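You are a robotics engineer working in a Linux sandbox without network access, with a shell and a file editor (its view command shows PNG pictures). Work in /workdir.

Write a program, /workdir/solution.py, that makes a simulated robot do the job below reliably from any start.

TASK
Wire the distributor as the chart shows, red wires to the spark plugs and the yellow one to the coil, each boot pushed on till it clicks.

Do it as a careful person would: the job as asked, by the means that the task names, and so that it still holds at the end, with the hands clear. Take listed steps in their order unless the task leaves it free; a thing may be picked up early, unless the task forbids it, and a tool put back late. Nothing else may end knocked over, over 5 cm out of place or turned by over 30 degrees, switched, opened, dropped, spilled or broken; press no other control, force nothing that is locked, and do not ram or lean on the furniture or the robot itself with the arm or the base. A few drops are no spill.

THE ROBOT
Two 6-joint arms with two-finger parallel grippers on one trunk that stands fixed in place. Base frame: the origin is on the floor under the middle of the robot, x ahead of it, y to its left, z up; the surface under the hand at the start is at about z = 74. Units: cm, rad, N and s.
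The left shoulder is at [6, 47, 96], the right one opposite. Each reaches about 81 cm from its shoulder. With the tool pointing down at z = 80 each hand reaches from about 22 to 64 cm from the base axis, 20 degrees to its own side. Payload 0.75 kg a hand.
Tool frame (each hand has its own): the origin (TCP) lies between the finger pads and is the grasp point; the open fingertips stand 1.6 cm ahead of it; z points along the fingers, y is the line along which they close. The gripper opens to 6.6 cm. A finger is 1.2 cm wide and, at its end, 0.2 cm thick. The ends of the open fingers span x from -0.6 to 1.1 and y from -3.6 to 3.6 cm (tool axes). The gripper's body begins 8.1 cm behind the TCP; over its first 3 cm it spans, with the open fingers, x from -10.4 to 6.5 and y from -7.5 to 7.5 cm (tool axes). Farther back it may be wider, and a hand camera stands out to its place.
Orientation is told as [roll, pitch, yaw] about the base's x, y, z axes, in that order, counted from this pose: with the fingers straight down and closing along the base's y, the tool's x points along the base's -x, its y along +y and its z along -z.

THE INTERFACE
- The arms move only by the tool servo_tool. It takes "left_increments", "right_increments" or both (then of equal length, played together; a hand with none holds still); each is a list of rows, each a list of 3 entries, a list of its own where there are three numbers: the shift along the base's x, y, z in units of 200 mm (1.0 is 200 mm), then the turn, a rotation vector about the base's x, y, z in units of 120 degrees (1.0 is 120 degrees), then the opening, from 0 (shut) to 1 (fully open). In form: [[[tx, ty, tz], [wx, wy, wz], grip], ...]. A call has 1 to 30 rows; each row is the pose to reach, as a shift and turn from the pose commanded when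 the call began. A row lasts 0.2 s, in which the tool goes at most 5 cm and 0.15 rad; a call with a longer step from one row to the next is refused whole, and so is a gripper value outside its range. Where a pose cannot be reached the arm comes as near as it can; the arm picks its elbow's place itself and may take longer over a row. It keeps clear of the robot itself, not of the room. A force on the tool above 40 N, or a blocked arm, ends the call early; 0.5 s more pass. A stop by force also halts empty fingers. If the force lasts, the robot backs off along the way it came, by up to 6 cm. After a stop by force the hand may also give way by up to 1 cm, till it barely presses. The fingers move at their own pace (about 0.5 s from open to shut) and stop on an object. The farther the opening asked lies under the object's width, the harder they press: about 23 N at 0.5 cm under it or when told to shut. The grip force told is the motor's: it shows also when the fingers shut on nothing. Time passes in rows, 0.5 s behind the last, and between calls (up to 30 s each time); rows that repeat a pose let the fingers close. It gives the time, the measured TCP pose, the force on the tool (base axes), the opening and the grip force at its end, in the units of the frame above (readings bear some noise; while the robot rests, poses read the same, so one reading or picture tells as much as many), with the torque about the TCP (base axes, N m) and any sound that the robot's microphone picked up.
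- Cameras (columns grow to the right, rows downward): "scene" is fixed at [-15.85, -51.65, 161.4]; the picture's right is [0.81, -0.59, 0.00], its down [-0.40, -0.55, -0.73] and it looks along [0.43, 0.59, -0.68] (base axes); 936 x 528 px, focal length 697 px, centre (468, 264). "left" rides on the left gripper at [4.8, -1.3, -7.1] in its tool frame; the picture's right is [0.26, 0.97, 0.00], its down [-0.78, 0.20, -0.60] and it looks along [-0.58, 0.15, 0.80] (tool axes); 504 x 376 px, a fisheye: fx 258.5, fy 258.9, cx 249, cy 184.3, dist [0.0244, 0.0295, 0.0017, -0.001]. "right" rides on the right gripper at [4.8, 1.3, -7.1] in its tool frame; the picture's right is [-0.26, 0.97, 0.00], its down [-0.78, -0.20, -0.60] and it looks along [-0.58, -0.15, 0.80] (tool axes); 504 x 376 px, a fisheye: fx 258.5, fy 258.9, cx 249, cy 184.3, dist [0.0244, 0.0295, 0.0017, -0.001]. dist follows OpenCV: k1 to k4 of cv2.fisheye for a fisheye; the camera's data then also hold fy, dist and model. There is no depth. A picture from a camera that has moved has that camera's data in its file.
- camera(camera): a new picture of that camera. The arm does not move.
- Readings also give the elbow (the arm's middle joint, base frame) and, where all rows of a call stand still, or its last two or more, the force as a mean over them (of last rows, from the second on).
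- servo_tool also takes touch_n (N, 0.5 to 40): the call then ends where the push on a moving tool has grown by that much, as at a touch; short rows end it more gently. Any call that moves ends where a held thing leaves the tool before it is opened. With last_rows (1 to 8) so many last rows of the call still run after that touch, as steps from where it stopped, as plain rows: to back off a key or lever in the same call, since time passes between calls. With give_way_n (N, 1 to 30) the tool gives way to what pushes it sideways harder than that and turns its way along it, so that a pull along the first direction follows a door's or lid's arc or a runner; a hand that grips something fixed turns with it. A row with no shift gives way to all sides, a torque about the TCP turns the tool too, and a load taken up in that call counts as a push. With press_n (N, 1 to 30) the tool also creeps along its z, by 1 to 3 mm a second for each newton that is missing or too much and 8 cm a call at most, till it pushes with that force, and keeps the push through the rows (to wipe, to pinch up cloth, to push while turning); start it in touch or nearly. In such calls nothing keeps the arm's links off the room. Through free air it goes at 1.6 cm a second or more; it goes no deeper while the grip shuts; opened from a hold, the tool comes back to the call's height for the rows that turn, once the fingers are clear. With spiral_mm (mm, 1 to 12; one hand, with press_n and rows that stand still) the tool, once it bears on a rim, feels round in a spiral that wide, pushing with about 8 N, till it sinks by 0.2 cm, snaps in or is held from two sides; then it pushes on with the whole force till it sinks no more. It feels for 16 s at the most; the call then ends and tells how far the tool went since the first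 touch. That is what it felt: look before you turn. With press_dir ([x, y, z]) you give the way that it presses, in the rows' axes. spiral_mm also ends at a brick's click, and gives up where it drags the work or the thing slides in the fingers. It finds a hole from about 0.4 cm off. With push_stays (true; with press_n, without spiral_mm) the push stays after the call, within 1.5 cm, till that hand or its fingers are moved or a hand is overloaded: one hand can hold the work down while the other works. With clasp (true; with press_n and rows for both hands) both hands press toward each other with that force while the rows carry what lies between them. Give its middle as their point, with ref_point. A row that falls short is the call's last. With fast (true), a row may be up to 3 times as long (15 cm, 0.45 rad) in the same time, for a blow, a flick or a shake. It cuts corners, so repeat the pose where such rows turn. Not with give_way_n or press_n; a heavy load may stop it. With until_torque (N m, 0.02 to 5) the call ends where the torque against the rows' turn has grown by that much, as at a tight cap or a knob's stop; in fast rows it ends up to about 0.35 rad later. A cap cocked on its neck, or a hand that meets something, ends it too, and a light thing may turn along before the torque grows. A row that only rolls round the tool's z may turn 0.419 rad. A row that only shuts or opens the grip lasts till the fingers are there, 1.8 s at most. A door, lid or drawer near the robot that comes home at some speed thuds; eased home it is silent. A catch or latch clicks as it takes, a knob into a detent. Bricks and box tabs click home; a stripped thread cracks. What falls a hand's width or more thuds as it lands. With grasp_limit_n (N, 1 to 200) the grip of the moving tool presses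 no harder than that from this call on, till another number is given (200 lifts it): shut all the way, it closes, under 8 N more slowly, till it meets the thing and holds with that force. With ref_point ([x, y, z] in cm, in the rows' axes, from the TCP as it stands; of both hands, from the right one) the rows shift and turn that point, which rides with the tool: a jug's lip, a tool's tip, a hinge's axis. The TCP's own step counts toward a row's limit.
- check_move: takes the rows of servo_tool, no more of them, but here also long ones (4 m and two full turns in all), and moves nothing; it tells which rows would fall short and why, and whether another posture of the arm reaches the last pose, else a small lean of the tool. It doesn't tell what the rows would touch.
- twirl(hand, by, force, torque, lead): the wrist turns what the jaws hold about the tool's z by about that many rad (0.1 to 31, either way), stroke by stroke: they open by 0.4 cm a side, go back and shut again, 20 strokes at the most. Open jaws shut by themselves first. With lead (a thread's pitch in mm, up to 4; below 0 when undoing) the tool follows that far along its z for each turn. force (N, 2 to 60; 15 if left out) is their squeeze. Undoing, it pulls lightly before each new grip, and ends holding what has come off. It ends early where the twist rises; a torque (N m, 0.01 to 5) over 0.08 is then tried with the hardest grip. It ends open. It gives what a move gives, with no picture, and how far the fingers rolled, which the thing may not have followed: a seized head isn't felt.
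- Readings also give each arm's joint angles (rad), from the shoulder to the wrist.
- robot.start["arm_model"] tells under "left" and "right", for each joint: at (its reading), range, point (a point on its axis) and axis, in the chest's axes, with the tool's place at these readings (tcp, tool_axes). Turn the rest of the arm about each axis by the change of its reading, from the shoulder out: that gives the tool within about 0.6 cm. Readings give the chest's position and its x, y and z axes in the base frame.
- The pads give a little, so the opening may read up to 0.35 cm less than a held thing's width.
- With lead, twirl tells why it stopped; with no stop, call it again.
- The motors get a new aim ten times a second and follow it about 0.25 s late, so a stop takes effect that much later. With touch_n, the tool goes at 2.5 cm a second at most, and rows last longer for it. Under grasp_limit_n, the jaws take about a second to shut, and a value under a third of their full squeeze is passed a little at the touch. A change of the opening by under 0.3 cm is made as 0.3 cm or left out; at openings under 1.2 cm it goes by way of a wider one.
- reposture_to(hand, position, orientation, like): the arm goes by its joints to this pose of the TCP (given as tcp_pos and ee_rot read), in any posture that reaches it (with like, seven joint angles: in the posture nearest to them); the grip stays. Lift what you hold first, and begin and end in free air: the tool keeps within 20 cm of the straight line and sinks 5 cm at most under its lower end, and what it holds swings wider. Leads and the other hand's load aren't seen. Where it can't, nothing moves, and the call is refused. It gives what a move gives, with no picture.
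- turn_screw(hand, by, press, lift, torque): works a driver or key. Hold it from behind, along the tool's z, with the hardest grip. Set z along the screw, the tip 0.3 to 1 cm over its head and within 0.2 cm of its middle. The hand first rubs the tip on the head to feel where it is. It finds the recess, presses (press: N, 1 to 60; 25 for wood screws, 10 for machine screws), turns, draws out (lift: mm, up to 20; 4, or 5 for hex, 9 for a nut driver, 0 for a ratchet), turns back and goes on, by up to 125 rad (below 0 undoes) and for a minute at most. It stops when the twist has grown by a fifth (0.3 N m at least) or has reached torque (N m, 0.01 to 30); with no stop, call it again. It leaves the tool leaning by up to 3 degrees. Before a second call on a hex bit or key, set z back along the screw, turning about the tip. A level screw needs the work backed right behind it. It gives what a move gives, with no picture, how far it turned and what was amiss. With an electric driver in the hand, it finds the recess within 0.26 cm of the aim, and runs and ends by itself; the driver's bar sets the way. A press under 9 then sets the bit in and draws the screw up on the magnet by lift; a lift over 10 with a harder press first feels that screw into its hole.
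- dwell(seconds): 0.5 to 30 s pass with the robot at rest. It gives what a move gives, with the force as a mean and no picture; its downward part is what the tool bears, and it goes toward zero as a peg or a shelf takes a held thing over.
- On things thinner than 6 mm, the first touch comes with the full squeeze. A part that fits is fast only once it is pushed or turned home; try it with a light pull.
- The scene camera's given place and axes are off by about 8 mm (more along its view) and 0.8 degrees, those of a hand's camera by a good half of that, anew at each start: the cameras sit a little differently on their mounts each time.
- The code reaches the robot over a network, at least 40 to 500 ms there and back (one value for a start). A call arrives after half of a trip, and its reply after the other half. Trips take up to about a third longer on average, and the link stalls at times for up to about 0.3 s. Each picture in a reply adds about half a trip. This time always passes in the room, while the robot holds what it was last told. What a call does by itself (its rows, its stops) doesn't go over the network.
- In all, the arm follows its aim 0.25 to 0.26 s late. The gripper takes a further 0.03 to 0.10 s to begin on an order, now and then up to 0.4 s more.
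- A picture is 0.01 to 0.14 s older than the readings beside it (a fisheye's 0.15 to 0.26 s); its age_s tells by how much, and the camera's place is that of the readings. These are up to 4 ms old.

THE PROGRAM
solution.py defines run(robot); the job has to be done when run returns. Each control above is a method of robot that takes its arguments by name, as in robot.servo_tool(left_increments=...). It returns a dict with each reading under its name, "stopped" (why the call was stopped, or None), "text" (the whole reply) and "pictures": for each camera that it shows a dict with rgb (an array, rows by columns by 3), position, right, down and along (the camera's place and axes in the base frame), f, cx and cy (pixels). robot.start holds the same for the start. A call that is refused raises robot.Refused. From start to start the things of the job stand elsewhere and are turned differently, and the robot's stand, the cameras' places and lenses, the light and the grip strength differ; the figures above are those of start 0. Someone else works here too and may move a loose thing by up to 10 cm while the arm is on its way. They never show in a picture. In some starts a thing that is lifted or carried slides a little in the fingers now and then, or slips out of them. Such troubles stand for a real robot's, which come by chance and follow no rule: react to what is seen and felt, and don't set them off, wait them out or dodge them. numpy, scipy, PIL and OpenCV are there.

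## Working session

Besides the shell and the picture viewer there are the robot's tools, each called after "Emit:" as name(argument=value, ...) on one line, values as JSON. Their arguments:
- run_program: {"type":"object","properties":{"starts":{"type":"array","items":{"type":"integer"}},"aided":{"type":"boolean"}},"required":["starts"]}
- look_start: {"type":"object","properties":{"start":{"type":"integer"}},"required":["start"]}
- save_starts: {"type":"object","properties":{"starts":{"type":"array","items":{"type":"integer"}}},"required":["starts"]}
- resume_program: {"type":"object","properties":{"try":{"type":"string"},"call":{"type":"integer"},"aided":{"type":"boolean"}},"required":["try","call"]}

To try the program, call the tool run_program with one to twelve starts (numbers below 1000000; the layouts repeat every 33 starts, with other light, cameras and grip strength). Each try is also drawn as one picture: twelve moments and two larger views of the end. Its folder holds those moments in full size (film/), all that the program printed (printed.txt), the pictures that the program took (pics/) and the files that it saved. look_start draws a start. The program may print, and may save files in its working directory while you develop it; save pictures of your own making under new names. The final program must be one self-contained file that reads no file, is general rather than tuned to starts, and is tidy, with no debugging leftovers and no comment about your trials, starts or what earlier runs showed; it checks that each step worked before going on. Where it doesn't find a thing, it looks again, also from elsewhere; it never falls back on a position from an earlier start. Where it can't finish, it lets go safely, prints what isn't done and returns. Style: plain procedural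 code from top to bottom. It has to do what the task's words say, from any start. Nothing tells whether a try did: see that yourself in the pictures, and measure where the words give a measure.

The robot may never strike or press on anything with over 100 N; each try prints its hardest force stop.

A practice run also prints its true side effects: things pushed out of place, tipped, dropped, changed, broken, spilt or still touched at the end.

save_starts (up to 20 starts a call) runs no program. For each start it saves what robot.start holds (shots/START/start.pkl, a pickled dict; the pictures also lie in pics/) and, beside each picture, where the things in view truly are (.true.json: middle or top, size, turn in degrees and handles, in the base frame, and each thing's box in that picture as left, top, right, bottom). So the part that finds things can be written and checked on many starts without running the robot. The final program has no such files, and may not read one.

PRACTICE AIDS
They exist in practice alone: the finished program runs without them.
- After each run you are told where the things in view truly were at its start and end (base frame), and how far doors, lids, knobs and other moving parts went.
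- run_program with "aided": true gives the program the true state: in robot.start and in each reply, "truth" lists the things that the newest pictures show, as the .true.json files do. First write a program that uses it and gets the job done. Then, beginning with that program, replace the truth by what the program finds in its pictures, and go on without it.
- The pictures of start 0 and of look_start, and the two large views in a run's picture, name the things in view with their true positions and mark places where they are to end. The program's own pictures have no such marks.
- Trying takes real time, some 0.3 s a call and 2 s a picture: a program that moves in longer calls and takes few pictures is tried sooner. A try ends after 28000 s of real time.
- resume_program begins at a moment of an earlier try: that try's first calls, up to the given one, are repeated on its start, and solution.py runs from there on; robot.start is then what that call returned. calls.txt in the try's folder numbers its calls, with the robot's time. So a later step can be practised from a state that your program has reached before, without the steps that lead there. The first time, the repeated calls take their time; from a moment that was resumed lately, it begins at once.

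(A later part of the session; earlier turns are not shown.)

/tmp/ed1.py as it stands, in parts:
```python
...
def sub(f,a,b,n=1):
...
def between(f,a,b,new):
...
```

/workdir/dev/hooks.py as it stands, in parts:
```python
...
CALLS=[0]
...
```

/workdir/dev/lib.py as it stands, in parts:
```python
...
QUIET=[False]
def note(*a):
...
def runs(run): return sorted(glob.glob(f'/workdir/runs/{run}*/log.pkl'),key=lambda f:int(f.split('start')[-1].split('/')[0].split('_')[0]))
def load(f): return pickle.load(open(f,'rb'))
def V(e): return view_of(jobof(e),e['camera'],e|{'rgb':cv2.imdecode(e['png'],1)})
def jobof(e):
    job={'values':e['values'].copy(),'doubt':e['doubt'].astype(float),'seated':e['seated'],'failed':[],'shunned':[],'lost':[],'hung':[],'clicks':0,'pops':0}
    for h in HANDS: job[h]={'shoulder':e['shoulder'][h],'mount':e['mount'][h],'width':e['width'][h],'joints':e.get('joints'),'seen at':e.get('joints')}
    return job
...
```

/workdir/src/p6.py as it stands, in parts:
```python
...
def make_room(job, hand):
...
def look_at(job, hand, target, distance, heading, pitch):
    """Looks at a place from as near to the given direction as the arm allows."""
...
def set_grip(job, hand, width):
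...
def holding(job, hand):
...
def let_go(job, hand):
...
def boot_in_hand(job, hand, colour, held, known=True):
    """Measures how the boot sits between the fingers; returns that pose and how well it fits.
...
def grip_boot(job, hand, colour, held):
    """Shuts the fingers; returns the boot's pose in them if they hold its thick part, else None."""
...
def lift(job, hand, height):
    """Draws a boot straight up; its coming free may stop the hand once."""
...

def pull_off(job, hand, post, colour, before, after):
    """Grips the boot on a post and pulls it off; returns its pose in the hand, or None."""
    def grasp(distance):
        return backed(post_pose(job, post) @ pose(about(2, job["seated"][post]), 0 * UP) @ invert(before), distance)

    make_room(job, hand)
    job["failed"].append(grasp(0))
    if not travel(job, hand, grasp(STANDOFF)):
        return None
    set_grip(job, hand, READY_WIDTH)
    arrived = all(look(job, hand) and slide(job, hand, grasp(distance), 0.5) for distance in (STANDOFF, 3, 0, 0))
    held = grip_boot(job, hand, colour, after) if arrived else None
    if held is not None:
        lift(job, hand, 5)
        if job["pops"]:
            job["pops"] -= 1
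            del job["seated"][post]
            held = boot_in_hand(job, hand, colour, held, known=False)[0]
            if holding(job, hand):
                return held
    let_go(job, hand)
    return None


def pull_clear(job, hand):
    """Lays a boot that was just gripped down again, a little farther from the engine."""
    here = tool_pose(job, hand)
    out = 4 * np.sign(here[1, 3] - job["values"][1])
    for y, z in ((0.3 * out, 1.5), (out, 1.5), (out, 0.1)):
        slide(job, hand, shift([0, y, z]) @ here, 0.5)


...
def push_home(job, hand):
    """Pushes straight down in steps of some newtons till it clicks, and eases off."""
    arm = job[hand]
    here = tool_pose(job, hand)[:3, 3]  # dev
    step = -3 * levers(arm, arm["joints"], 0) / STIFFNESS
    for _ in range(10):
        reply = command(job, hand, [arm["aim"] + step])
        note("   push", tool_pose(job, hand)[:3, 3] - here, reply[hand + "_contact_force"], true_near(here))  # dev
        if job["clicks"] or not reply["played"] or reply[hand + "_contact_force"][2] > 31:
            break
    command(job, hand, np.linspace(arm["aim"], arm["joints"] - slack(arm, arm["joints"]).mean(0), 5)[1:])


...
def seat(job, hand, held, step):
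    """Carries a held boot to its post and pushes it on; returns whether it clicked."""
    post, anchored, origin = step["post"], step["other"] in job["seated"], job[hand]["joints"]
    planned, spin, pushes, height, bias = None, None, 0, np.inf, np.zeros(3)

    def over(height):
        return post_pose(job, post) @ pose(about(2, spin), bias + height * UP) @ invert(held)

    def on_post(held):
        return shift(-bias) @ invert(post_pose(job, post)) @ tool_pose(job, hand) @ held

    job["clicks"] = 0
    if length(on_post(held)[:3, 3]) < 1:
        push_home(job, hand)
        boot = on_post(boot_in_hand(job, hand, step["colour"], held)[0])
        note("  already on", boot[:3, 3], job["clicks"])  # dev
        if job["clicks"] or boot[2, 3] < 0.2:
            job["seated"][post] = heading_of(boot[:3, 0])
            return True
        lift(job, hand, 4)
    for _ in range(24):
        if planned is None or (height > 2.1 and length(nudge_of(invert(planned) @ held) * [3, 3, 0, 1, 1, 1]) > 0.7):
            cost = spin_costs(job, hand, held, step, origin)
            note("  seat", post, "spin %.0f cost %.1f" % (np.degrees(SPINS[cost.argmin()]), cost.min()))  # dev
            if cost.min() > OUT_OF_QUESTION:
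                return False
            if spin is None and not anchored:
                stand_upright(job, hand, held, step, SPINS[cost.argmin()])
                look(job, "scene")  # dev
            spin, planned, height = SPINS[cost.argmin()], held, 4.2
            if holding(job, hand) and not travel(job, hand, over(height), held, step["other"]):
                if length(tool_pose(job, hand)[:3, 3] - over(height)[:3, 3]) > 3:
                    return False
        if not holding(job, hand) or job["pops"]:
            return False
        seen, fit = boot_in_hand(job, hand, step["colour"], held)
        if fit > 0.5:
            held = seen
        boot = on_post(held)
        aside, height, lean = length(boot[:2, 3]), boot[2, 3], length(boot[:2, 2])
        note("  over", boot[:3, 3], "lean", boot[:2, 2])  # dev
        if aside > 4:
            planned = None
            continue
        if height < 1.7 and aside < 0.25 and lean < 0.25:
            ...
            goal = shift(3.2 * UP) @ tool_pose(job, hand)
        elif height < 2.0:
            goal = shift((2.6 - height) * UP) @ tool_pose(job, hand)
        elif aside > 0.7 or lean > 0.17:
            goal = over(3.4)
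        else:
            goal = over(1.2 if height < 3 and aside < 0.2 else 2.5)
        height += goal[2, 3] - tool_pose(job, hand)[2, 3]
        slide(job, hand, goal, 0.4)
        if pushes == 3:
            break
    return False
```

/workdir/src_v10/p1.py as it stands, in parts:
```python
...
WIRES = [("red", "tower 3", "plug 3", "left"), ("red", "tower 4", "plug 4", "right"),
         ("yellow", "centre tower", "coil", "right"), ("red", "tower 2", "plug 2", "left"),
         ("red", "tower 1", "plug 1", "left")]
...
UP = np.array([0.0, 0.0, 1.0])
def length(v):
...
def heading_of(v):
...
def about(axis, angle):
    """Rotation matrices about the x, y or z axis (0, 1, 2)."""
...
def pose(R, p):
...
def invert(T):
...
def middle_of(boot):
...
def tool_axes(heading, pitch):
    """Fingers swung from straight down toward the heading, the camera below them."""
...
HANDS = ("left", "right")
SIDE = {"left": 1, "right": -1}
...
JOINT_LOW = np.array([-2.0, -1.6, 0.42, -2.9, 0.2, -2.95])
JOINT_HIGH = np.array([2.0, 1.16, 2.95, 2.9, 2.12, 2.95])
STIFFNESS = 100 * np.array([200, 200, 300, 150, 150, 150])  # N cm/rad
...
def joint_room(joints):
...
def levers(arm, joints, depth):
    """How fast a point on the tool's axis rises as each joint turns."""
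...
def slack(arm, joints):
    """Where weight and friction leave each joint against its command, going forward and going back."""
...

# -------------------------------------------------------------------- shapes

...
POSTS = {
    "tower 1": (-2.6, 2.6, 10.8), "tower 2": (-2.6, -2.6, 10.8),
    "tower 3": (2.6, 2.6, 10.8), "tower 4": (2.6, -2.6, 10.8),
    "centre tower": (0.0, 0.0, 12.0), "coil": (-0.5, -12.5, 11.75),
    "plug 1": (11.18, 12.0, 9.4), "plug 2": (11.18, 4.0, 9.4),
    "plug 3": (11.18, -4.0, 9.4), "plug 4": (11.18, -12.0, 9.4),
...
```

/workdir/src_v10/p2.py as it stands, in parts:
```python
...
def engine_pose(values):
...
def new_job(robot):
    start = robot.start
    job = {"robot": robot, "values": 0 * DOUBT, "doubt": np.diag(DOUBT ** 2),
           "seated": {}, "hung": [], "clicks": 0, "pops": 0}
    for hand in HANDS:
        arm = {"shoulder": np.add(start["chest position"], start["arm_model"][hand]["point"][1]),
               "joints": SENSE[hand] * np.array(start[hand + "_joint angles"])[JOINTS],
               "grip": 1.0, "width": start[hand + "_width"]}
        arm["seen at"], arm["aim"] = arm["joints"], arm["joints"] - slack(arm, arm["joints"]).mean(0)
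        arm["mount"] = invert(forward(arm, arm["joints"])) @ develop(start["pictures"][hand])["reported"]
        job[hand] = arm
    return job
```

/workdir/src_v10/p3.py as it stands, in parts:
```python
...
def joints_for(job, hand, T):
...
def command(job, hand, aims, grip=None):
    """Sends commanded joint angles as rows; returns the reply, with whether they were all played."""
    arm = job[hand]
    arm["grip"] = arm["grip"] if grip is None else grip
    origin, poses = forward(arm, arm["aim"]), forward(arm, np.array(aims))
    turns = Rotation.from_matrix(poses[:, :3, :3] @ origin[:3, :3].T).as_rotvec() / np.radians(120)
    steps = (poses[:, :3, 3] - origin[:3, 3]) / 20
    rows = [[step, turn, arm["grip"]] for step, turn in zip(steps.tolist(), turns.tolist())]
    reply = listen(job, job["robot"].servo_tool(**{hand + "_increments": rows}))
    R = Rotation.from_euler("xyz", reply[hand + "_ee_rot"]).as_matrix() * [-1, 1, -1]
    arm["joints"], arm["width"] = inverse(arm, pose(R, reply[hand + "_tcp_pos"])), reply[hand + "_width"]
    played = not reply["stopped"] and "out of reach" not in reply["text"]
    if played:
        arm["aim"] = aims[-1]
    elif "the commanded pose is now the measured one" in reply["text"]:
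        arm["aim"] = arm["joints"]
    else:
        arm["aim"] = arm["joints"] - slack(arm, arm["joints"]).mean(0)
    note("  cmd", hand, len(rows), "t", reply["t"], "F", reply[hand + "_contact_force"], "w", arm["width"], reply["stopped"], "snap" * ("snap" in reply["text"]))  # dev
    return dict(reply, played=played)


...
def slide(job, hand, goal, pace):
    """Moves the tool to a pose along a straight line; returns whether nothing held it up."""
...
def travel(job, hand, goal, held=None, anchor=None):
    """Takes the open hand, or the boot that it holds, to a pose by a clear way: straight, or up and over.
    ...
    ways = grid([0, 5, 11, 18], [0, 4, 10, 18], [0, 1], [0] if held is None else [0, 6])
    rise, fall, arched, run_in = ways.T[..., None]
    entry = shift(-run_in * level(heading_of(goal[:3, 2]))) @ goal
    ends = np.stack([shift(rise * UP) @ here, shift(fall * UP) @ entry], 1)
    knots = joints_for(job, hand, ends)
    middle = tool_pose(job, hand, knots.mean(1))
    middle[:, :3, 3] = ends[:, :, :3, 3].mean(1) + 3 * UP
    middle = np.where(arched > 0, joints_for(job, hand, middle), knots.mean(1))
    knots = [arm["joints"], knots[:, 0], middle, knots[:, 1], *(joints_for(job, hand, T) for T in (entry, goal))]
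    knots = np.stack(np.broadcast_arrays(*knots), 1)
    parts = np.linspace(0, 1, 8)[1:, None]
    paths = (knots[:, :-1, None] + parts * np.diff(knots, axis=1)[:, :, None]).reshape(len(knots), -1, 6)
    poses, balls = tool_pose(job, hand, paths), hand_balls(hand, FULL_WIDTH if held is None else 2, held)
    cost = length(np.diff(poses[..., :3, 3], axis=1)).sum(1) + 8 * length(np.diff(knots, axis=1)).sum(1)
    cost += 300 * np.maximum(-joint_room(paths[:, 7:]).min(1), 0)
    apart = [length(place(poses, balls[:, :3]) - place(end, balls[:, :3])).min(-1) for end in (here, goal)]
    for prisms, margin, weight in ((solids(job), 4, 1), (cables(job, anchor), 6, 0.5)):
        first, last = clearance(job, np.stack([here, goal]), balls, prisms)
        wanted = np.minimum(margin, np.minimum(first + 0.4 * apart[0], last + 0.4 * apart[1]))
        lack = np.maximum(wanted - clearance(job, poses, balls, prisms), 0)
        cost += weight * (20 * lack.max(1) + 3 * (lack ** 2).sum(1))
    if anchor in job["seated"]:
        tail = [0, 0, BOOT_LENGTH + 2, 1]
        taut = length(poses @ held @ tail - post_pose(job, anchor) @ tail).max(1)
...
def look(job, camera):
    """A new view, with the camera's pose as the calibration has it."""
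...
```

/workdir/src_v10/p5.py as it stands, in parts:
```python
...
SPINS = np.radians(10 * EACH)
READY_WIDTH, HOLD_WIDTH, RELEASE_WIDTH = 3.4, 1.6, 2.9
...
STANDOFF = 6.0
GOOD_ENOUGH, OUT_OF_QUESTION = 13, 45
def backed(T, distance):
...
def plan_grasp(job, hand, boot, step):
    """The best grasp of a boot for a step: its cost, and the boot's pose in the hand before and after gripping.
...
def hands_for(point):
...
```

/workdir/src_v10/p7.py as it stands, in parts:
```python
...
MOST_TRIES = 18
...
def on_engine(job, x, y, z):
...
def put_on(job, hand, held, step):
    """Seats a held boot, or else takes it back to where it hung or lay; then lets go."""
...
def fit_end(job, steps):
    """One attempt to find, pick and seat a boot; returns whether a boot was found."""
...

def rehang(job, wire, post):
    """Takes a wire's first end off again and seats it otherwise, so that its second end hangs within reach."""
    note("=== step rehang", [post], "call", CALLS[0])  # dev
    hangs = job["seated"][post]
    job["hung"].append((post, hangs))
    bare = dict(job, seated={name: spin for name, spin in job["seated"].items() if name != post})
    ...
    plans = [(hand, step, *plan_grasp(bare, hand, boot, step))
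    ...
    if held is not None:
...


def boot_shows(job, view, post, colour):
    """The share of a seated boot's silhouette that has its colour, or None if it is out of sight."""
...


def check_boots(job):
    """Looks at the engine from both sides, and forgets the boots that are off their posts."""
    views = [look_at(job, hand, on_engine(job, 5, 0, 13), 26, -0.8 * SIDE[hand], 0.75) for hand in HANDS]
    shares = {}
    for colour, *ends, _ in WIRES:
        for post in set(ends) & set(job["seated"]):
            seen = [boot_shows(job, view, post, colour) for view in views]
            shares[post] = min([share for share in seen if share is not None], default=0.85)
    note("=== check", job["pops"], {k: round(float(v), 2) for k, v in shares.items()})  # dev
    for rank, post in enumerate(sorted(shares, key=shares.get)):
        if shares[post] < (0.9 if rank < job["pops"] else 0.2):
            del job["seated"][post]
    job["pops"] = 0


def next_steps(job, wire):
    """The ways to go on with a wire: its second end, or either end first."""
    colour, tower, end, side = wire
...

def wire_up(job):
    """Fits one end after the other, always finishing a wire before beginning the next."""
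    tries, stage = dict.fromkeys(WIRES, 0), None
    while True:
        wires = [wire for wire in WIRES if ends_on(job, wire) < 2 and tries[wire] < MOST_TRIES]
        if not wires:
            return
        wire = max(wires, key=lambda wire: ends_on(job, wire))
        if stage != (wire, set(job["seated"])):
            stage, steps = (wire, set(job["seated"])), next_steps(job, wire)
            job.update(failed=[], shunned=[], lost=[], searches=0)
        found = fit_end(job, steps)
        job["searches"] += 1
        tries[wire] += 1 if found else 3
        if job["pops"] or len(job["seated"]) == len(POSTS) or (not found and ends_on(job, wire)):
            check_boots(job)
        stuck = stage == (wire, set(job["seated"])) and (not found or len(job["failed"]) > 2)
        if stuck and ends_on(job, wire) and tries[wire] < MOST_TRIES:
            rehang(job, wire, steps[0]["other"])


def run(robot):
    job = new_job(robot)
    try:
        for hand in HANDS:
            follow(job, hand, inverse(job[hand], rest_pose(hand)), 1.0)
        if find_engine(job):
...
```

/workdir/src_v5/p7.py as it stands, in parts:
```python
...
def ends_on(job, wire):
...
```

```bash
cd /workdir && cat > /tmp/e.py <<'EOF'
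exec(open('/tmp/ed1.py').read())
sub('src/p3.py','''        arm["aim"] = arm["joints"] - slack(arm, arm["joints"]).mean(0)
    note(''','''        arm["aim"] = arm["joints"] - slack(arm, arm["joints"]).mean(0) + pressing(arm, reply[hand + "_contact_force"][2])
    note(''')
sub('src/p1.py','''# -------------------------------------------------------------------- shapes''','''def pressing(arm, force):
    """The change of the commanded joint angles with which the tool presses down that much harder."""
    return -force * levers(arm, arm["joints"], 0) / STIFFNESS


# -------------------------------------------------------------------- shapes''')
sub('src/p6.py','''    step = -3 * levers(arm, arm["joints"], 0) / STIFFNESS
''','''    step = pressing(arm, 3)
''')
sub('src/p3.py','''    knots = [arm["joints"], knots[:, 0], middle, knots[:, 1], *(joints_for(job, hand, T) for T in (entry, goal))]
    knots = np.stack(np.broadcast_arrays(*knots), 1)
''','''    knots = np.clip([knots[:, 0], middle, knots[:, 1], joints_for(job, hand, entry)], JOINT_LOW, JOINT_HIGH)
    knots = np.stack(np.broadcast_arrays(arm["joints"], *knots, joints_for(job, hand, goal)), 1)
''')
sub('src/p3.py','''    cost += 300 * np.maximum(-joint_room(paths[:, 7:]).min(1), 0)
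''','')
sub('src/p2.py','''           "seated": {}, "hung": [], "clicks": 0, "pops": 0}''','''           "seated": {}, "spins": {}, "loose": [], "hung": [], "clicks": 0, "pops": 0}''')
between('src/p6.py','def pull_off(job','def pull_clear(','''def grip_on_post(job, hand, boot, colour, before, after):
    """Grips a boot that stands on a post, at this pose in the engine's frame; returns its pose in the hand, or None."""
    def grasp(distance):
        return backed(engine_pose(job["values"]) @ boot @ invert(before), distance)

    make_room(job, hand)
    job["failed"].append(grasp(0))
    if not travel(job, hand, grasp(STANDOFF)):
        return None
    set_grip(job, hand, READY_WIDTH)
    arrived = all(look(job, hand) and slide(job, hand, grasp(distance), 0.5) for distance in (STANDOFF, 3, 0, 0))
    held = grip_boot(job, hand, colour, after) if arrived else None
    if held is None:
        let_go(job, hand)
    return held


def pull_off(job, hand, post, colour, held):
    """Pulls a gripped boot off its post; returns its pose in the hand, or None."""
    lift(job, hand, 5)
    if job["pops"]:
        job["pops"] -= 1
        del job["seated"][post]
        held = boot_in_hand(job, hand, colour, held, known=False)[0]
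        if holding(job, hand):
            return held
    let_go(job, hand)
    return None


''')
sub('src/p6.py','''planned, spin, pushes, height, bias = None, None, 0, np.inf, np.zeros(3)''','''planned, spin, pushes, blocks, height, bias = None, None, 0, 0, np.inf, np.zeros(3)''')
sub('src/p6.py','''            spin, planned, height = SPINS[cost.argmin()], held, 4.2
''','''            spin, planned, height = SPINS[cost.argmin()], held, 4.2
            job["spins"][post] = spin
''')
sub('src/p6.py','''        slide(job, hand, goal, 0.4)
        if pushes == 3:
''','''        blocks += not slide(job, hand, goal, 0.4)
        if pushes == 3 or blocks == 5:
''')
between('src/p7.py','def rehang(job','def boot_shows(','''def reseat(job, wire, post):
    """Grips the boot on a post again: a loose one to push it home, a seated one to take it off and seat it otherwise."""
    note("=== step rehang", [post], "call", CALLS[0])  # dev
    loose, hangs = post not in job["seated"], job["seated"].get(post, job["spins"][post])
    bare = dict(job, seated={name: spin for name, spin in job["seated"].items() if name != post})
    stands = pose(about(2, hangs), POSTS[post] + 0.5 * loose * UP)
    there = engine_pose(job["values"]) @ stands
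    boot = {"state": np.r_[middle_of(there), UP], "lies": False, "bow": there[:3, 0]}
    steps = [step for step in next_steps(bare, wire) if step["post"] == post or not loose]
    plans = [(hand, step, *plan_grasp(bare, hand, boot, step)) for hand, step in product(hands_for(there[:3, 3]), steps)]
    hand, step, cost, *grasp = min(plans, key=lambda plan: plan[2] + 8 * (plan[0] != wire[3]))
    note("  plan", hand, step["post"], "cost %.1f" % cost, "loose" * loose)  # dev
    held = grip_on_post(job, hand, stands, step["colour"], *grasp) if cost < OUT_OF_QUESTION else None
    if held is not None and not loose:
        held = pull_off(job, hand, post, step["colour"], held)
    if held is not None:
        job["failed"], job["shunned"] = [], []
        put_on(job, hand, held, step)


''')
between('src/p7.py','def check_boots(job','def next_steps(','''def check_boots(job):
    """Looks at the engine from both sides; forgets the boots that are off, and notes those that stand loose."""
    views = [look_at(job, hand, on_engine(job, 5, 0, 13), 26, -0.8 * SIDE[hand], 0.75) for hand in HANDS]
    shares = {}
    for colour, *ends, _ in WIRES:
        for post in set(ends) & set(job["spins"]):
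            seen = [boot_shows(job, view, post, colour) for view in views]
            shares[post] = min([share for share in seen if share is not None], default=0.85 * (post in job["seated"]))
    note("=== check", job["pops"], {k: round(float(v), 2) for k, v in shares.items()})  # dev
    for rank, post in enumerate(sorted(job["seated"], key=shares.get)):
        if shares[post] < (0.9 if rank < job["pops"] else 0.2):
            del job["seated"][post]
    job["loose"] = [post for post in shares if post not in job["seated"] and shares[post] > 0.65]
    job["pops"] = 0


''')
between('src/p7.py','def wire_up(job','def run(','''def wire_up(job):
    """Fits one end after the other, always finishing a wire before beginning the next."""
    tries, stage = dict.fromkeys(WIRES, 0), None
    while True:
        wires = [wire for wire in WIRES if ends_on(job, wire) < 2 and tries[wire] < MOST_TRIES]
        if not wires:
            return
        wire = max(wires, key=lambda wire: ends_on(job, wire))
        if stage != (wire, set(job["seated"])):
            stage, steps = (wire, set(job["seated"])), next_steps(job, wire)
            job.update(failed=[], shunned=[], lost=[], searches=0)
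        loose = [post for post in job["loose"] if post in wire]
        found = fit_end(job, steps) if not loose else True
        if loose:
            reseat(job, wire, loose[0])
        job["searches"] += 1
        tries[wire] += 1 if found else 3
        if job["pops"] or len(job["seated"]) == len(POSTS) or (not found and ends_on(job, wire)):
            check_boots(job)
        stuck = stage == (wire, set(job["seated"])) and (not found or len(job["failed"]) > 2)
        if stuck and ends_on(job, wire) and tries[wire] < MOST_TRIES:
            job["hung"].append((steps[0]["other"], job["seated"][steps[0]["other"]]))
            reseat(job, wire, steps[0]["other"])


''')
EOF
python /tmp/e.py; grep -n "^POSTS" -A4 src/p1.py; grep -n "def post_pose" -A3 src/p*.py
```

```text
169:POSTS = {
170-    "tower 1": (-2.6, 2.6, 10.8), "tower 2": (-2.6, -2.6, 10.8),
171-    "tower 3": (2.6, 2.6, 10.8), "tower 4": (2.6, -2.6, 10.8),
172-    "centre tower": (0.0, 0.0, 12.0), "coil": (-0.5, -12.5, 11.75),
173-    "plug 1": (11.18, 12.0, 9.4), "plug 2": (11.18, 4.0, 9.4),
src/p2.py:233:def post_pose(job, post):
src/p2.py-234-    return engine_pose(job["values"]) @ shift(POSTS[post])
src/p2.py-235-
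src/p2.py-236-
```

```bash
cd /workdir && cat > /tmp/e.py <<'EOF'
exec(open('/tmp/ed1.py').read())
sub('src/p2.py','''           "seated": {}, "spins": {}, "loose": [], "hung": [], "clicks": 0, "pops": 0}''','''           "placed": {}, "seated": {}, "hung": [], "clicks": 0, "pops": 0}''')
sub('src/p6.py','''            job["spins"][post] = spin
''','')
sub('src/p6.py','''        if not holding(job, hand) or job["pops"]:
            return False
''','''        if not holding(job, hand) or job["pops"]:
            return False
        job["placed"][post] = spin
''')
sub('src/p6.py','''            job["seated"][post] = heading_of(boot[:3, 0])
''','''            job["seated"][post] = job["placed"][post] = heading_of(boot[:3, 0])
''')
sub('src/p6.py','''        del job["seated"][post]
        held =''','''        del job["seated"][post], job["placed"][post]
        held =''')
between('src/p7.py','def reseat(job','def boot_shows(','''def reseat(job, wire, post):
    """Grips the boot on a post again; returns whether it got hold of it.

    A loose boot is pushed home.  A seated one is taken off and seated otherwise, for its wire to hang within reach.
    """
    note("=== step rehang", [post], "call", CALLS[0])  # dev
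    loose = post not in job["seated"]
    stands = pose(about(2, job["placed" if loose else "seated"][post]), POSTS[post] + 0.5 * loose * UP)
    there = engine_pose(job["values"]) @ stands
    boot = {"state": np.r_[middle_of(there), UP], "lies": False, "bow": there[:3, 0]}
    bare = dict(job, seated={name: spin for name, spin in job["seated"].items() if name != post})
    steps = [step for step in next_steps(bare, wire) if step["post"] == post or not loose]
    plans = [(hand, step, *plan_grasp(bare, hand, boot, step)) for hand in hands_for(boot["state"]) for step in steps]
    hand, step, cost, *grasp = min(plans, key=lambda plan: plan[2] + 8 * (plan[0] != wire[3]))
    note("  plan", hand, step["post"], "cost %.1f" % cost, "loose" * loose)  # dev
    held = grip_on_post(job, hand, stands, step["colour"], *grasp) if cost < OUT_OF_QUESTION else None
    if held is not None and not loose:
        held = pull_off(job, hand, post, step["colour"], held)
    if held is not None:
        job["failed"], job["shunned"] = [], []
        put_on(job, hand, held, step)
    return held is not None


''')
between('src/p7.py','def check_boots(job','def next_steps(','''def check_boots(job):
    """Looks at the engine from both sides, and forgets the boots that are off their posts.

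    A boot that was placed on a post and still shows there, but doesn't count as seated, is loose.
    """
    views = [look_at(job, hand, on_engine(job, 5, 0, 13), 26, -0.8 * SIDE[hand], 0.75) for hand in HANDS]
    shares = {}
    for colour, *ends, _ in WIRES:
        for post in set(ends) & set(job["placed"]):
            seen = [boot_shows(job, view, post, colour) for view in views]
            shares[post] = min([share for share in seen if share is not None], default=0.85)
    note("=== check", job["pops"], {k: round(float(v), 2) for k, v in shares.items()})  # dev
    for rank, post in enumerate(sorted(job["seated"], key=shares.get)):
        if shares[post] < (0.9 if rank < job["pops"] else 0.2):
            del job["seated"][post]
    for post, share in shares.items():
        if post not in job["seated"] and share < 0.65:
            del job["placed"][post]
    job["pops"] = 0


''')
between('src/p7.py','def wire_up(job','def run(','''def wire_up(job):
    """Fits one end after the other, always finishing a wire before beginning the next."""
    tries, stage = dict.fromkeys(WIRES, 0), None
    while True:
        if job["pops"] or len(job["placed"]) > len(job["seated"]) or len(job["seated"]) == len(POSTS):
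            check_boots(job)
        wires = [wire for wire in WIRES if ends_on(job, wire) < 2 and tries[wire] < MOST_TRIES]
        if not wires:
            return
        wire = max(wires, key=lambda wire: ends_on(job, wire))
        if stage != (wire, set(job["seated"])):
            stage, steps = (wire, set(job["seated"])), next_steps(job, wire)
            job.update(failed=[], shunned=[], lost=[], searches=0)
        loose = [step["post"] for step in steps if step["post"] in job["placed"]]
        found = any(reseat(job, wire, post) for post in loose) or fit_end(job, steps)
        job["searches"] += 1
        tries[wire] += 1 if found else 3
        if ends_on(job, wire) == 1 and tries[wire] < MOST_TRIES and (not found or len(job["failed"]) > 2):
            check_boots(job)
            if stage == (wire, set(job["seated"])):
                post = steps[0]["other"]
                job["hung"].append((post, job["seated"][post]))
                reseat(job, wire, post)


''')
EOF
python /tmp/e.py; cat > dev/x_loose.py <<'EOF'

_push=push_home
X={'n':0}
def push_home(job,hand):
    X['n']+=1
    k=int(abs(job['robot'].start['left_tcp_pos'][0])*100)%4
    if X['n'] in (1+k,4+k,7+k):
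        note('  LEFT LOOSE')
        set_grip(job,hand,RELEASE_WIDTH); return
    return _push(job,hand)
EOF
cat > /tmp/t2.py <<'EOF'
exec(open('/workdir/dev/lib.py').read())
import re
QUIET[0]=True
out=[]
for run in ('033','034','036'):
  for f in runs(run):
    L=load(f); d=os.path.dirname(f)
    N=open(d+'/notes.txt').read().splitlines()
    # check views: a left view followed by a right view, both aimed at the engine from the check directions
    H=[e for e in L if e['camera']!='scene']
    for a,b in zip(H,H[1:]):
        if a['camera']=='left' and b['camera']=='right' and len(a['seated'])<10:
            job=jobof(b); t=on_engine(job,5,0,13)
            if all(length(e['pose'][:3,3]-(t-26*tool_axes(-0.8*SIDE[e['camera']],0.75)[:,2]))<8 for e in (a,b)):
                vs=[]
                for e in (a,b):
                    v=V(e); v['pose']=e['pose']; v['tracked']=True; vs.append(v)
                for colour,*ends,_ in WIRES:
                    for p in ends:
                        if p not in job['seated']:
                            s=[boot_shows(job,v,p,colour) for v in vs]
                            out.append((min([x for x in s if x is not None],default=0.85),p,d[-12:],b['call'],s))
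out.sort(key=lambda x:-x[0]); print(len(out))
for o in out[:12]: print(o)
EOF
python /tmp/t2.py; awk 'length>120 && !/# dev$/ {print FILENAME": "FNR}' src/*.py
```

```text
262
(np.float64(1.0), 'tower 4', '034_start307', 660, [np.float64(1.0), np.float64(1.0)])
(np.float64(1.0), 'tower 4', '034_start307', 731, [np.float64(1.0), np.float64(1.0)])
(np.float64(1.0), 'tower 4', '034_start307', 1077, [np.float64(1.0), np.float64(1.0)])
(np.float64(0.5), 'centre tower', '034_start307', 440, [np.float64(1.0), np.float64(0.5)])
(np.float64(0.5), 'centre tower', '034_start307', 476, [np.float64(1.0), np.float64(0.5)])
(np.float64(0.5), 'centre tower', '034_start307', 516, [np.float64(1.0), np.float64(0.5)])
(np.float64(0.5), 'centre tower', '034_start307', 564, [np.float64(1.0), np.float64(0.5)])
(np.float64(0.5), 'centre tower', '034_start307', 598, [np.float64(1.0), np.float64(0.5)])
(np.float64(0.5), 'centre tower', '034_start307', 623, [np.float64(0.5), None])
(np.float64(0.5), 'centre tower', '036_start328', 348, [np.float64(0.8181818181818182), np.float64(0.5)])
(np.float64(0.4166666666666667), 'plug 4', '034_start307', 404, [np.float64(0.4444444444444444), np.float64(0.4166666666666667)])
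(np.float64(0.25), 'plug 4', '034_start314', 146, [np.float64(0.3333333333333333), np.float64(0.25)])
src/p3.py: 144
```

```bash
cd /workdir && cat > /tmp/e.py <<'EOF'
exec(open('/tmp/ed1.py').read())
sub('src/p3.py','''        arm["aim"] = arm["joints"] - slack(arm, arm["joints"]).mean(0) + pressing(arm, reply[hand + "_contact_force"][2])
''','''        arm["aim"] = eased(arm) + pressing(arm, reply[hand + "_contact_force"][2])
''')
sub('src/p1.py','''def pressing(arm, force):''','''def eased(arm):
    """The commanded joint angles with which the arm stays where it is and presses on nothing."""
    return arm["joints"] - slack(arm, arm["joints"]).mean(0)


def pressing(arm, force):''')
sub('src/p6.py','''np.linspace(arm["aim"], arm["joints"] - slack(arm, arm["joints"]).mean(0), 5)''','''np.linspace(arm["aim"], eased(arm), 5)''')
sub('src/p2.py','''arm["joints"], arm["joints"] - slack(arm, arm["joints"]).mean(0)''','''arm["joints"], eased(arm)''')
EOF
python /tmp/e.py; sed -i "s/'clicks':0,'pops':0}/'clicks':0,'pops':0,'placed':dict(e['seated'])}/" dev/lib.py; python build.py dev dev/x_loose.py
```

```text
(no output)
```

Emit:
run_program(starts=[331,332,333,334,335,336], aided=true)

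```text
start 331: the program ran to its end; ended at 1307 s after 605 calls; force stops 0; side effects: none; picture: runs/037_start331/film.png
truly, at the start (base frame, cm): red plug wire middle [43.1, 22.1, 74.4]; red boot middle [28.0, 22.3, 74.9], turned -100.0 degrees; red boot middle [57.4, 17.2, 74.9], turned -100.0 degrees; red plug wire middle [40.1, 29.0, 74.4]; red boot middle [25.2, 27.1, 74.9], turned -92.0 degrees; red boot middle [55.0, 26.0, 74.9], turned -92.0 degrees; red plug wire middle [41.1, 40.1, 74.4]; red boot middle [26.1, 39.6, 74.9], turned -97.0 degrees; red boot middle [55.6, 35.8, 74.9], turned -97.0 degrees; red plug wire middle [48.2, -24.8, 74.4]; red boot middle [33.1, -25.4, 74.9], turned -79.0 degrees; red boot middle [62.3, -19.5, 74.9], turned -79.0 degrees; yellow coil wire middle [43.0, -35.7, 74.4]; yellow boot middle [28.0, -37.9, 74.9], turned -72.0 degrees; yellow boot middle [56.4, -28.8, 74.9], turned -72.0 degrees
truly, at the end (base frame, cm): red plug wire middle [38.1, -1.5, 94.5]; red boot middle [34.1, 2.7, 86.9], turned 108.0 degrees; red boot middle [42.7, -4.0, 85.5], turned -55.0 degrees; red plug wire middle [36.9, -8.9, 93.9]; red boot middle [42.7, -11.9, 85.6], turned 54.0 degrees; red boot middle [34.1, -2.6, 86.9], turned 17.0 degrees; red plug wire middle [35.5, 1.6, 93.8]; red boot middle [28.9, -2.6, 86.9], turned -76.0 degrees; red boot middle [42.7, 4.1, 85.5], turned 81.0 degrees; red plug wire middle [34.1, 8.7, 92.9]; red boot middle [42.7, 12.0, 85.5], turned -139.0 degrees; red boot middle [28.9, 2.6, 86.9], turned 170.0 degrees; yellow coil wire middle [31.6, -6.6, 96.2]; yellow boot middle [31.5, 0.0, 88.1], turned -94.0 degrees; yellow boot middle [31.0, -12.5, 87.9], turned 89.0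 degrees

start 332: the program ran to its end; ended at 1391 s after 623 calls; force stops 0; side effects: none; picture: runs/037_start332/film.png
truly, at the start (base frame, cm): red plug wire middle [40.3, 31.5, 74.4]; red boot middle [25.7, 27.6, 74.9], turned -84.0 degrees; red boot middle [55.4, 30.9, 74.9], turned -83.0 degrees; red plug wire middle [41.1, 38.5, 74.4]; red boot middle [27.1, 32.7, 74.9], turned -77.0 degrees; red boot middle [56.1, 39.5, 74.9], turned -77.0 degrees; red plug wire middle [42.7, 45.5, 74.4]; red boot middle [28.0, 42.4, 74.9], turned -87.0 degrees; red boot middle [57.8, 43.8, 74.9], turned -87.0 degrees; red plug wire middle [48.6, -12.5, 74.4]; red boot middle [33.5, -11.3, 74.9], turned -85.0 degrees; red boot middle [63.2, -8.7, 74.9], turned -85.0 degrees; yellow coil wire middle [40.6, -23.2, 74.4]; yellow boot middle [26.7, -17.2, 74.9], turned -104.0 degrees; yellow boot middle [55.6, -24.4, 74.9], turned -104.0 degrees
truly, at the end (base frame, cm): red plug wire middle [40.9, 17.5, 93.8]; red boot middle [33.9, 12.6, 86.9], turned -148.0 degrees; red boot middle [47.7, 22.0, 85.5], turned 13.0 degrees; red plug wire middle [43.2, 8.9, 94.5]; red boot middle [39.0, 12.6, 86.9], turned 177.0 degrees; red boot middle [47.7, 6.0, 85.5], turned 0.0 degrees; red plug wire middle [40.9, 11.0, 94.1]; red boot middle [33.9, 7.4, 86.9], turned -135.0 degrees; red boot middle [47.7, 14.0, 85.5], turned 13.0 degrees; red plug wire middle [42.1, 1.2, 93.9]; red boot middle [39.1, 7.5, 86.9], turned -69.0 degrees; red boot middle [47.7, -2.0, 85.5], turned -159.0 degrees; yellow coil wire middle [38.0, 2.8, 95.5]; yellow boot middle [36.0, -2.5, 87.9], turned -22.0 degrees; yellow boot middle [36.5, 10.1, 88.1], turned -134.0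 degrees

start 333: the program ran to its end; ended at 1865 s after 796 calls; force stops 0; side effects: none; picture: runs/037_start333/film.png
truly, at the start (base frame, cm): red plug wire middle [37.9, 40.7, 74.4]; red boot middle [22.9, 39.8, 74.9], turned -96.0 degrees; red boot middle [52.5, 36.8, 74.9], turned -96.0 degrees; red plug wire middle [36.0, 46.1, 74.4]; red boot middle [21.1, 44.0, 74.9], turned -91.0 degrees; red boot middle [50.9, 43.4, 74.9], turned -91.0 degrees; red plug wire middle [36.5, 55.3, 74.4]; red boot middle [21.4, 54.1, 74.9], turned -95.0 degrees; red boot middle [51.1, 51.7, 74.9], turned -95.0 degrees; red plug wire middle [44.2, -9.9, 74.4]; red boot middle [29.3, -7.8, 74.9], turned -89.0 degrees; red boot middle [59.1, -7.1, 74.9], turned -89.0 degrees; yellow coil wire middle [37.7, -21.4, 74.4]; yellow boot middle [22.9, -24.4, 74.9], turned -69.0 degrees; yellow boot middle [50.8, -13.9, 74.9], turned -69.0 degrees; wiring chart middle [71.3, 52.8, 87.3], turned -82.0 degrees
truly, at the end (base frame, cm): red plug wire middle [38.6, 14.6, 94.6]; red boot middle [42.8, 11.0, 85.5], turned -45.0 degrees; red boot middle [34.0, 17.7, 86.9], turned 134.0 degrees; red plug wire middle [35.4, 23.3, 93.6]; red boot middle [28.9, 17.6, 86.9], turned -86.0 degrees; red boot middle [42.7, 27.0, 85.5], turned 46.0 degrees; red plug wire middle [35.1, 17.5, 93.6]; red boot middle [28.9, 12.4, 86.9], turned -84.0 degrees; red boot middle [42.7, 18.9, 85.5], turned -16.0 degrees; red plug wire middle [39.7, 7.7, 94.3]; red boot middle [34.1, 12.5, 86.9], turned -81.0 degrees; red boot middle [42.8, 2.9, 85.5], turned 110.0 degrees; yellow coil wire middle [38.3, 8.1, 92.9]; yellow boot middle [43.8, 6.7, 84.2], turned 154.0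 degrees; yellow boot middle [31.4, 15.0, 88.1], turned 3.0 degrees
Not done: no boot on the coil

start 334: the program ran to its end; ended at 2334 s after 913 calls; force stops 0; side effects: none; picture: runs/037_start334/film.png
truly, at the start (base frame, cm): red plug wire middle [49.3, 35.4, 74.4]; red boot middle [34.3, 34.2, 74.9], turned -94.0 degrees; red boot middle [64.0, 31.8, 74.9], turned -95.0 degrees; red plug wire middle [47.3, 42.2, 74.4]; red boot middle [32.3, 41.2, 74.9], turned -96.0 degrees; red boot middle [61.9, 38.3, 74.9], turned -96.0 degrees; red plug wire middle [48.1, 51.6, 74.4]; red boot middle [33.8, 46.6, 74.9], turned -80.0 degrees; red boot middle [63.2, 51.9, 74.9], turned -80.0 degrees; red plug wire middle [53.8, -15.1, 74.4]; red boot middle [39.2, -11.4, 74.9], turned -95.0 degrees; red boot middle [68.8, -13.9, 74.9], turned -95.0 degrees; yellow coil wire middle [50.3, -19.7, 74.4]; yellow boot middle [35.4, -16.9, 74.9], turned -92.0 degrees; yellow boot middle [65.2, -17.7, 74.9], turned -92.0 degrees
truly, at the end (base frame, cm): red plug wire middle [55.8, -5.4, 80.9]; red boot middle [62.9, -17.4, 75.1], turned 145.0 degrees; red boot middle [48.3, 7.7, 83.0], turned 139.0 degrees; red plug wire middle [48.6, 2.4, 94.4]; red boot middle [52.7, -2.1, 85.5], turned -45.0 degrees; red boot middle [44.1, 7.5, 86.9], turned 121.0 degrees; red plug wire middle [46.2, 6.9, 91.0]; red boot middle [52.9, 5.9, 85.6], turned -14.0 degrees; red boot middle [44.1, 12.6, 87.0], turned 31.0 degrees; red plug wire middle [56.2, -4.7, 80.5]; red boot middle [49.6, 8.9, 83.4], turned -119.0 degrees; red boot middle [64.7, -16.1, 75.2], turned -136.0 degrees; yellow coil wire middle [39.4, 3.0, 95.3]; yellow boot middle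 [41.4, 10.1, 88.1], turned -7.0 degrees; yellow boot middle [41.0, -2.5, 87.9], turned -119.0 degrees
Not done: no boot on the tower 1
Not done: no boot on the tower 2
Not done: no boot on the plug 1
Not done: no boot on the plug 2

start 335: the program ran to its end; ended at 1283 s after 576 calls; force stops 0; side effects: none; picture: runs/037_start335/film.png
truly, at the start (base frame, cm): red plug wire middle [36.0, 35.0, 74.4]; red boot middle [20.9, 34.6, 74.9], turned -97.0 degrees; red boot middle [50.5, 30.7, 74.9], turned -98.0 degrees; red plug wire middle [35.8, 42.4, 74.4]; red boot middle [21.1, 39.1, 74.9], turned -86.0 degrees; red boot middle [50.9, 41.0, 74.9], turned -86.0 degrees; red plug wire middle [34.9, 52.1, 74.4]; red boot middle [19.9, 51.3, 74.9], turned -96.0 degrees; red boot middle [49.5, 48.1, 74.9], turned -96.0 degrees; red plug wire middle [36.6, -14.0, 74.4]; red boot middle [21.7, -11.9, 74.9], turned -89.0 degrees; red boot middle [51.5, -11.2, 74.9], turned -89.0 degrees; yellow coil wire middle [40.3, -25.4, 74.4]; yellow boot middle [25.3, -27.9, 74.9], turned -71.0 degrees; yellow boot middle [53.6, -18.4, 74.9], turned -71.0 degrees
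truly, at the end (base frame, cm): red plug wire middle [38.2, 9.1, 94.5]; red boot middle [42.8, 6.0, 85.5], turned -46.0 degrees; red boot middle [34.1, 12.6, 86.9], turned 117.0 degrees; red plug wire middle [35.5, 8.2, 93.3]; red boot middle [28.8, 7.5, 86.9], turned 121.0 degrees; red boot middle [42.5, 13.9, 85.6], turned 68.0 degrees; red plug wire middle [34.6, 19.4, 93.1]; red boot middle [28.9, 12.6, 86.9], turned -87.0 degrees; red boot middle [42.7, 22.0, 85.5], turned -42.0 degrees; red plug wire middle [38.2, 2.7, 94.4]; red boot middle [34.1, 7.6, 87.0], turned -88.0 degrees; red boot middle [42.7, -2.1, 85.5], turned 108.0 degrees; yellow coil wire middle [30.3, 3.9, 94.4]; yellow boot middle [31.6, 10.2, 88.2], turned -96.0 degrees; yellow boot middle [31.0, -2.6, 87.9], turned 114.0 degrees; wiring chart middle [69.4, 45.0, 87.3], turned -83.0 degrees

start 336: the program ran to its end; ended at 1586 s after 711 calls; force stops 0; side effects: none; picture: runs/037_start336/film.png
truly, at the start (base frame, cm): red plug wire middle [40.4, 36.8, 74.4]; red boot middle [25.5, 34.5, 74.9], turned -90.0 degrees; red boot middle [55.3, 34.4, 74.9], turned -90.0 degrees; red plug wire middle [42.0, 42.3, 74.4]; red boot middle [27.1, 40.5, 74.9], turned -92.0 degrees; red boot middle [56.8, 39.4, 74.9], turned -92.0 degrees; red plug wire middle [40.7, 52.5, 74.4]; red boot middle [26.9, 46.5, 74.9], turned -75.0 degrees; red boot middle [55.8, 54.0, 74.9], turned -75.0 degrees; red plug wire middle [53.3, -14.1, 74.4]; red boot middle [38.2, -14.2, 74.9], turned -80.0 degrees; red boot middle [67.6, -9.1, 74.9], turned -80.0 degrees; yellow coil wire middle [42.8, -22.3, 74.4]; yellow boot middle [28.4, -17.8, 74.9], turned -98.0 degrees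; yellow boot middle [57.9, -22.0, 74.9], turned -98.0 degrees; wiring chart middle [73.5, 41.7, 87.3], turned -85.0 degrees
truly, at the end (base frame, cm): red plug wire middle [42.5, 8.1, 94.4]; red boot middle [39.1, 12.6, 86.9], turned 105.0 degrees; red boot middle [47.7, 6.0, 85.5], turned -52.0 degrees; red plug wire middle [43.4, 2.0, 94.3]; red boot middle [47.7, -2.1, 85.5], turned -77.0 degrees; red boot middle [39.1, 7.4, 86.9], turned 89.0 degrees; red plug wire middle [39.8, 12.6, 93.5]; red boot middle [33.9, 7.4, 86.9], turned -76.0 degrees; red boot middle [47.7, 14.0, 85.5], turned -10.0 degrees; red plug wire middle [52.2, -5.0, 80.9]; red boot middle [43.4, 7.2, 82.8], turned -115.0 degrees; red boot middle [62.3, -14.7, 75.2], turned -122.0 degrees; yellow coil wire middle [39.0, 21.5, 81.8]; yellow boot middle [42.5, 34.9, 75.2], turned 148.0 degrees; yellow boot middle [37.2, 6.8, 86.0], turned 126.0 degrees
Not done: no boot on the tower 1
Not done: no boot on the centre tower
Not done: no boot on the coil
Not done: no boot on the plug 1
```

```bash
cd /workdir; ./st.sh 037 | sort -n | cut -c1-1100; grep -n "LEFT LOOSE\|=== check\|already on\|loose" runs/037_start33[346]/notes.txt | sed 's/runs.037_start//; s/.notes.txt//' | sed -E "s/'[a-z0-9 ]+': 1.0,? ?//g" | cut -c1-150 | head -70
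```

```text
331 (T3-)[@61] T3!lost[s@127] reT3!lost[sss9@219] T3 P3 (T4-)[@549] T4!lost[s@600] aside aside T4 P4 C K T2 P2 (T1-)[@1432] (T1?)[@1488] T1 P1 | 605
332 P3 T3 T4!lost[s@233] P4 T4 K!lost[s@549] (C-)[@639] (C-)[@676] (C-)[@724] (C-)[@787] (C-)[@846] (C-)[@887] (C-)[@940] (C-)[@992] aside C K T2!lost[s@1347] P2 T2![R@1539] T2 P1 T1 | 623
333 P3 T3 T4 P4!lost[s@328] P4 K C!lost[s@580] re(C?)[@658] (C-)[t@671] (C?)[@708] reK[p@803] (C-)[@877] (C-)[@926] (C-)[@972] reC[p@1020] (K-)[@1094] (K-)[@1145] (K-)[@1194] reC!lost[ps@1266] reC (K?)[@1397] reC[p@1488] (K-)[@1562] (K-)[@1642] T2 P2 T1 P1 | 796
334 T3 P3 T4!lost[s@252] (T4-)[@359] aside T4!lost[sss9@508] (T4-)[@768] (T4-)[@824] (T4-)[@882] (T4-)[@936] (T4-)[@1008] (T4-)[@1064] (T4-)[@1112] T4 P4 K!lost[s@1369] K C (T2-)[@1695] (T2?)[@1740] (T2-)[@1813] (T2-)[@1847] (T2-)[@1918] (T2-)[@1974] (T2?)[@2013] (T2-)[@2084] (T2?)[@2146] (T2-)[@2214] (T2?)[@2258] (T1-)[@2312] (T1-)[@2354] (T1-)[@2417] (T1?)[@2462] (T1-)[@2521] (T1-)[@2575] (T1-)[@2644] (T1-)[@2680] (T1?)[@2774] (T1?)[@2836] (T1-)[@2890] (T1?)[@2941] | 913
335 P3 T3 T4!lost[s@236] aside down T4 P4 C!lost[s@681] C K T2!lost[s@977] aside P2 T2![@1290] T2 P1 (T1-)[@1523] T1 | 576
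336 T3 P3 T4!lost[s@228] T4 P4 K!lost[s@568] (C-)[@658] aside (C-)[@812] (C-)[@847] (C-)[@874] (C-)[@903] (C-)[@946] (C-)[@975] (C-)[@1015] (C-)[@1062] (C-)[@1102] (C-)[@1163] (C-)[@1214] (C-)[@1260] (C-)[@1310] (C-)[@1370] aside T2 P2 (T1?)[@1693] (T1?)[@1800] (T1?)[@1892] (T1-)[@1980] (T1-)[@2029] (T1-)[@2141] (T1?)[@2257] (T1-)[@2338] (T1-)[@2442] (T1-)[@2529] | 711
333:377:  LEFT LOOSE
333:405:=== check 0 {'plug 4': 0.0, }
333:632:  LEFT LOOSE
333:657:=== check 0 {'tower 3': 0.9, }
333:659:  plan right centre tower cost 2.7 loose
333:707:=== check 0 {'tower 4': 0.89, 'centre tower': 0.1}
333:802:=== check 0 {'tower 4': 0.89, }
333:1019:=== check 0 {'plug 3': 0.57, }
333:1265:=== check 0 {'tower 3': 0.88, 'tower 4': 0.7, }
333:1326:  LEFT LOOSE
333:1351:=== check 0 {'tower 4': 0.67, }
333:1353:  plan right centre tower cost 2.7 loose
333:1391:  already on [-0.02 -0.01  0.08] 1
333:1487:=== check 0 {'tower 3': 0.86, 'tower 4': 0.67, }
334:330:  LEFT LOOSE
334:358:=== check 0 {'tower 4': 0.0}
334:743:  LEFT LOOSE
334:767:=== check 0 {'tower 4': 0.08}
334:1290:=== check 0 {}
334:1434:  LEFT LOOSE
334:1462:=== check 0 {'coil': 0.0}
336:302:  LEFT LOOSE
336:330:=== check 0 {'tower 4': 0.0}
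336:629:  LEFT LOOSE
336:657:=== check 0 {'coil': 0.0}
```

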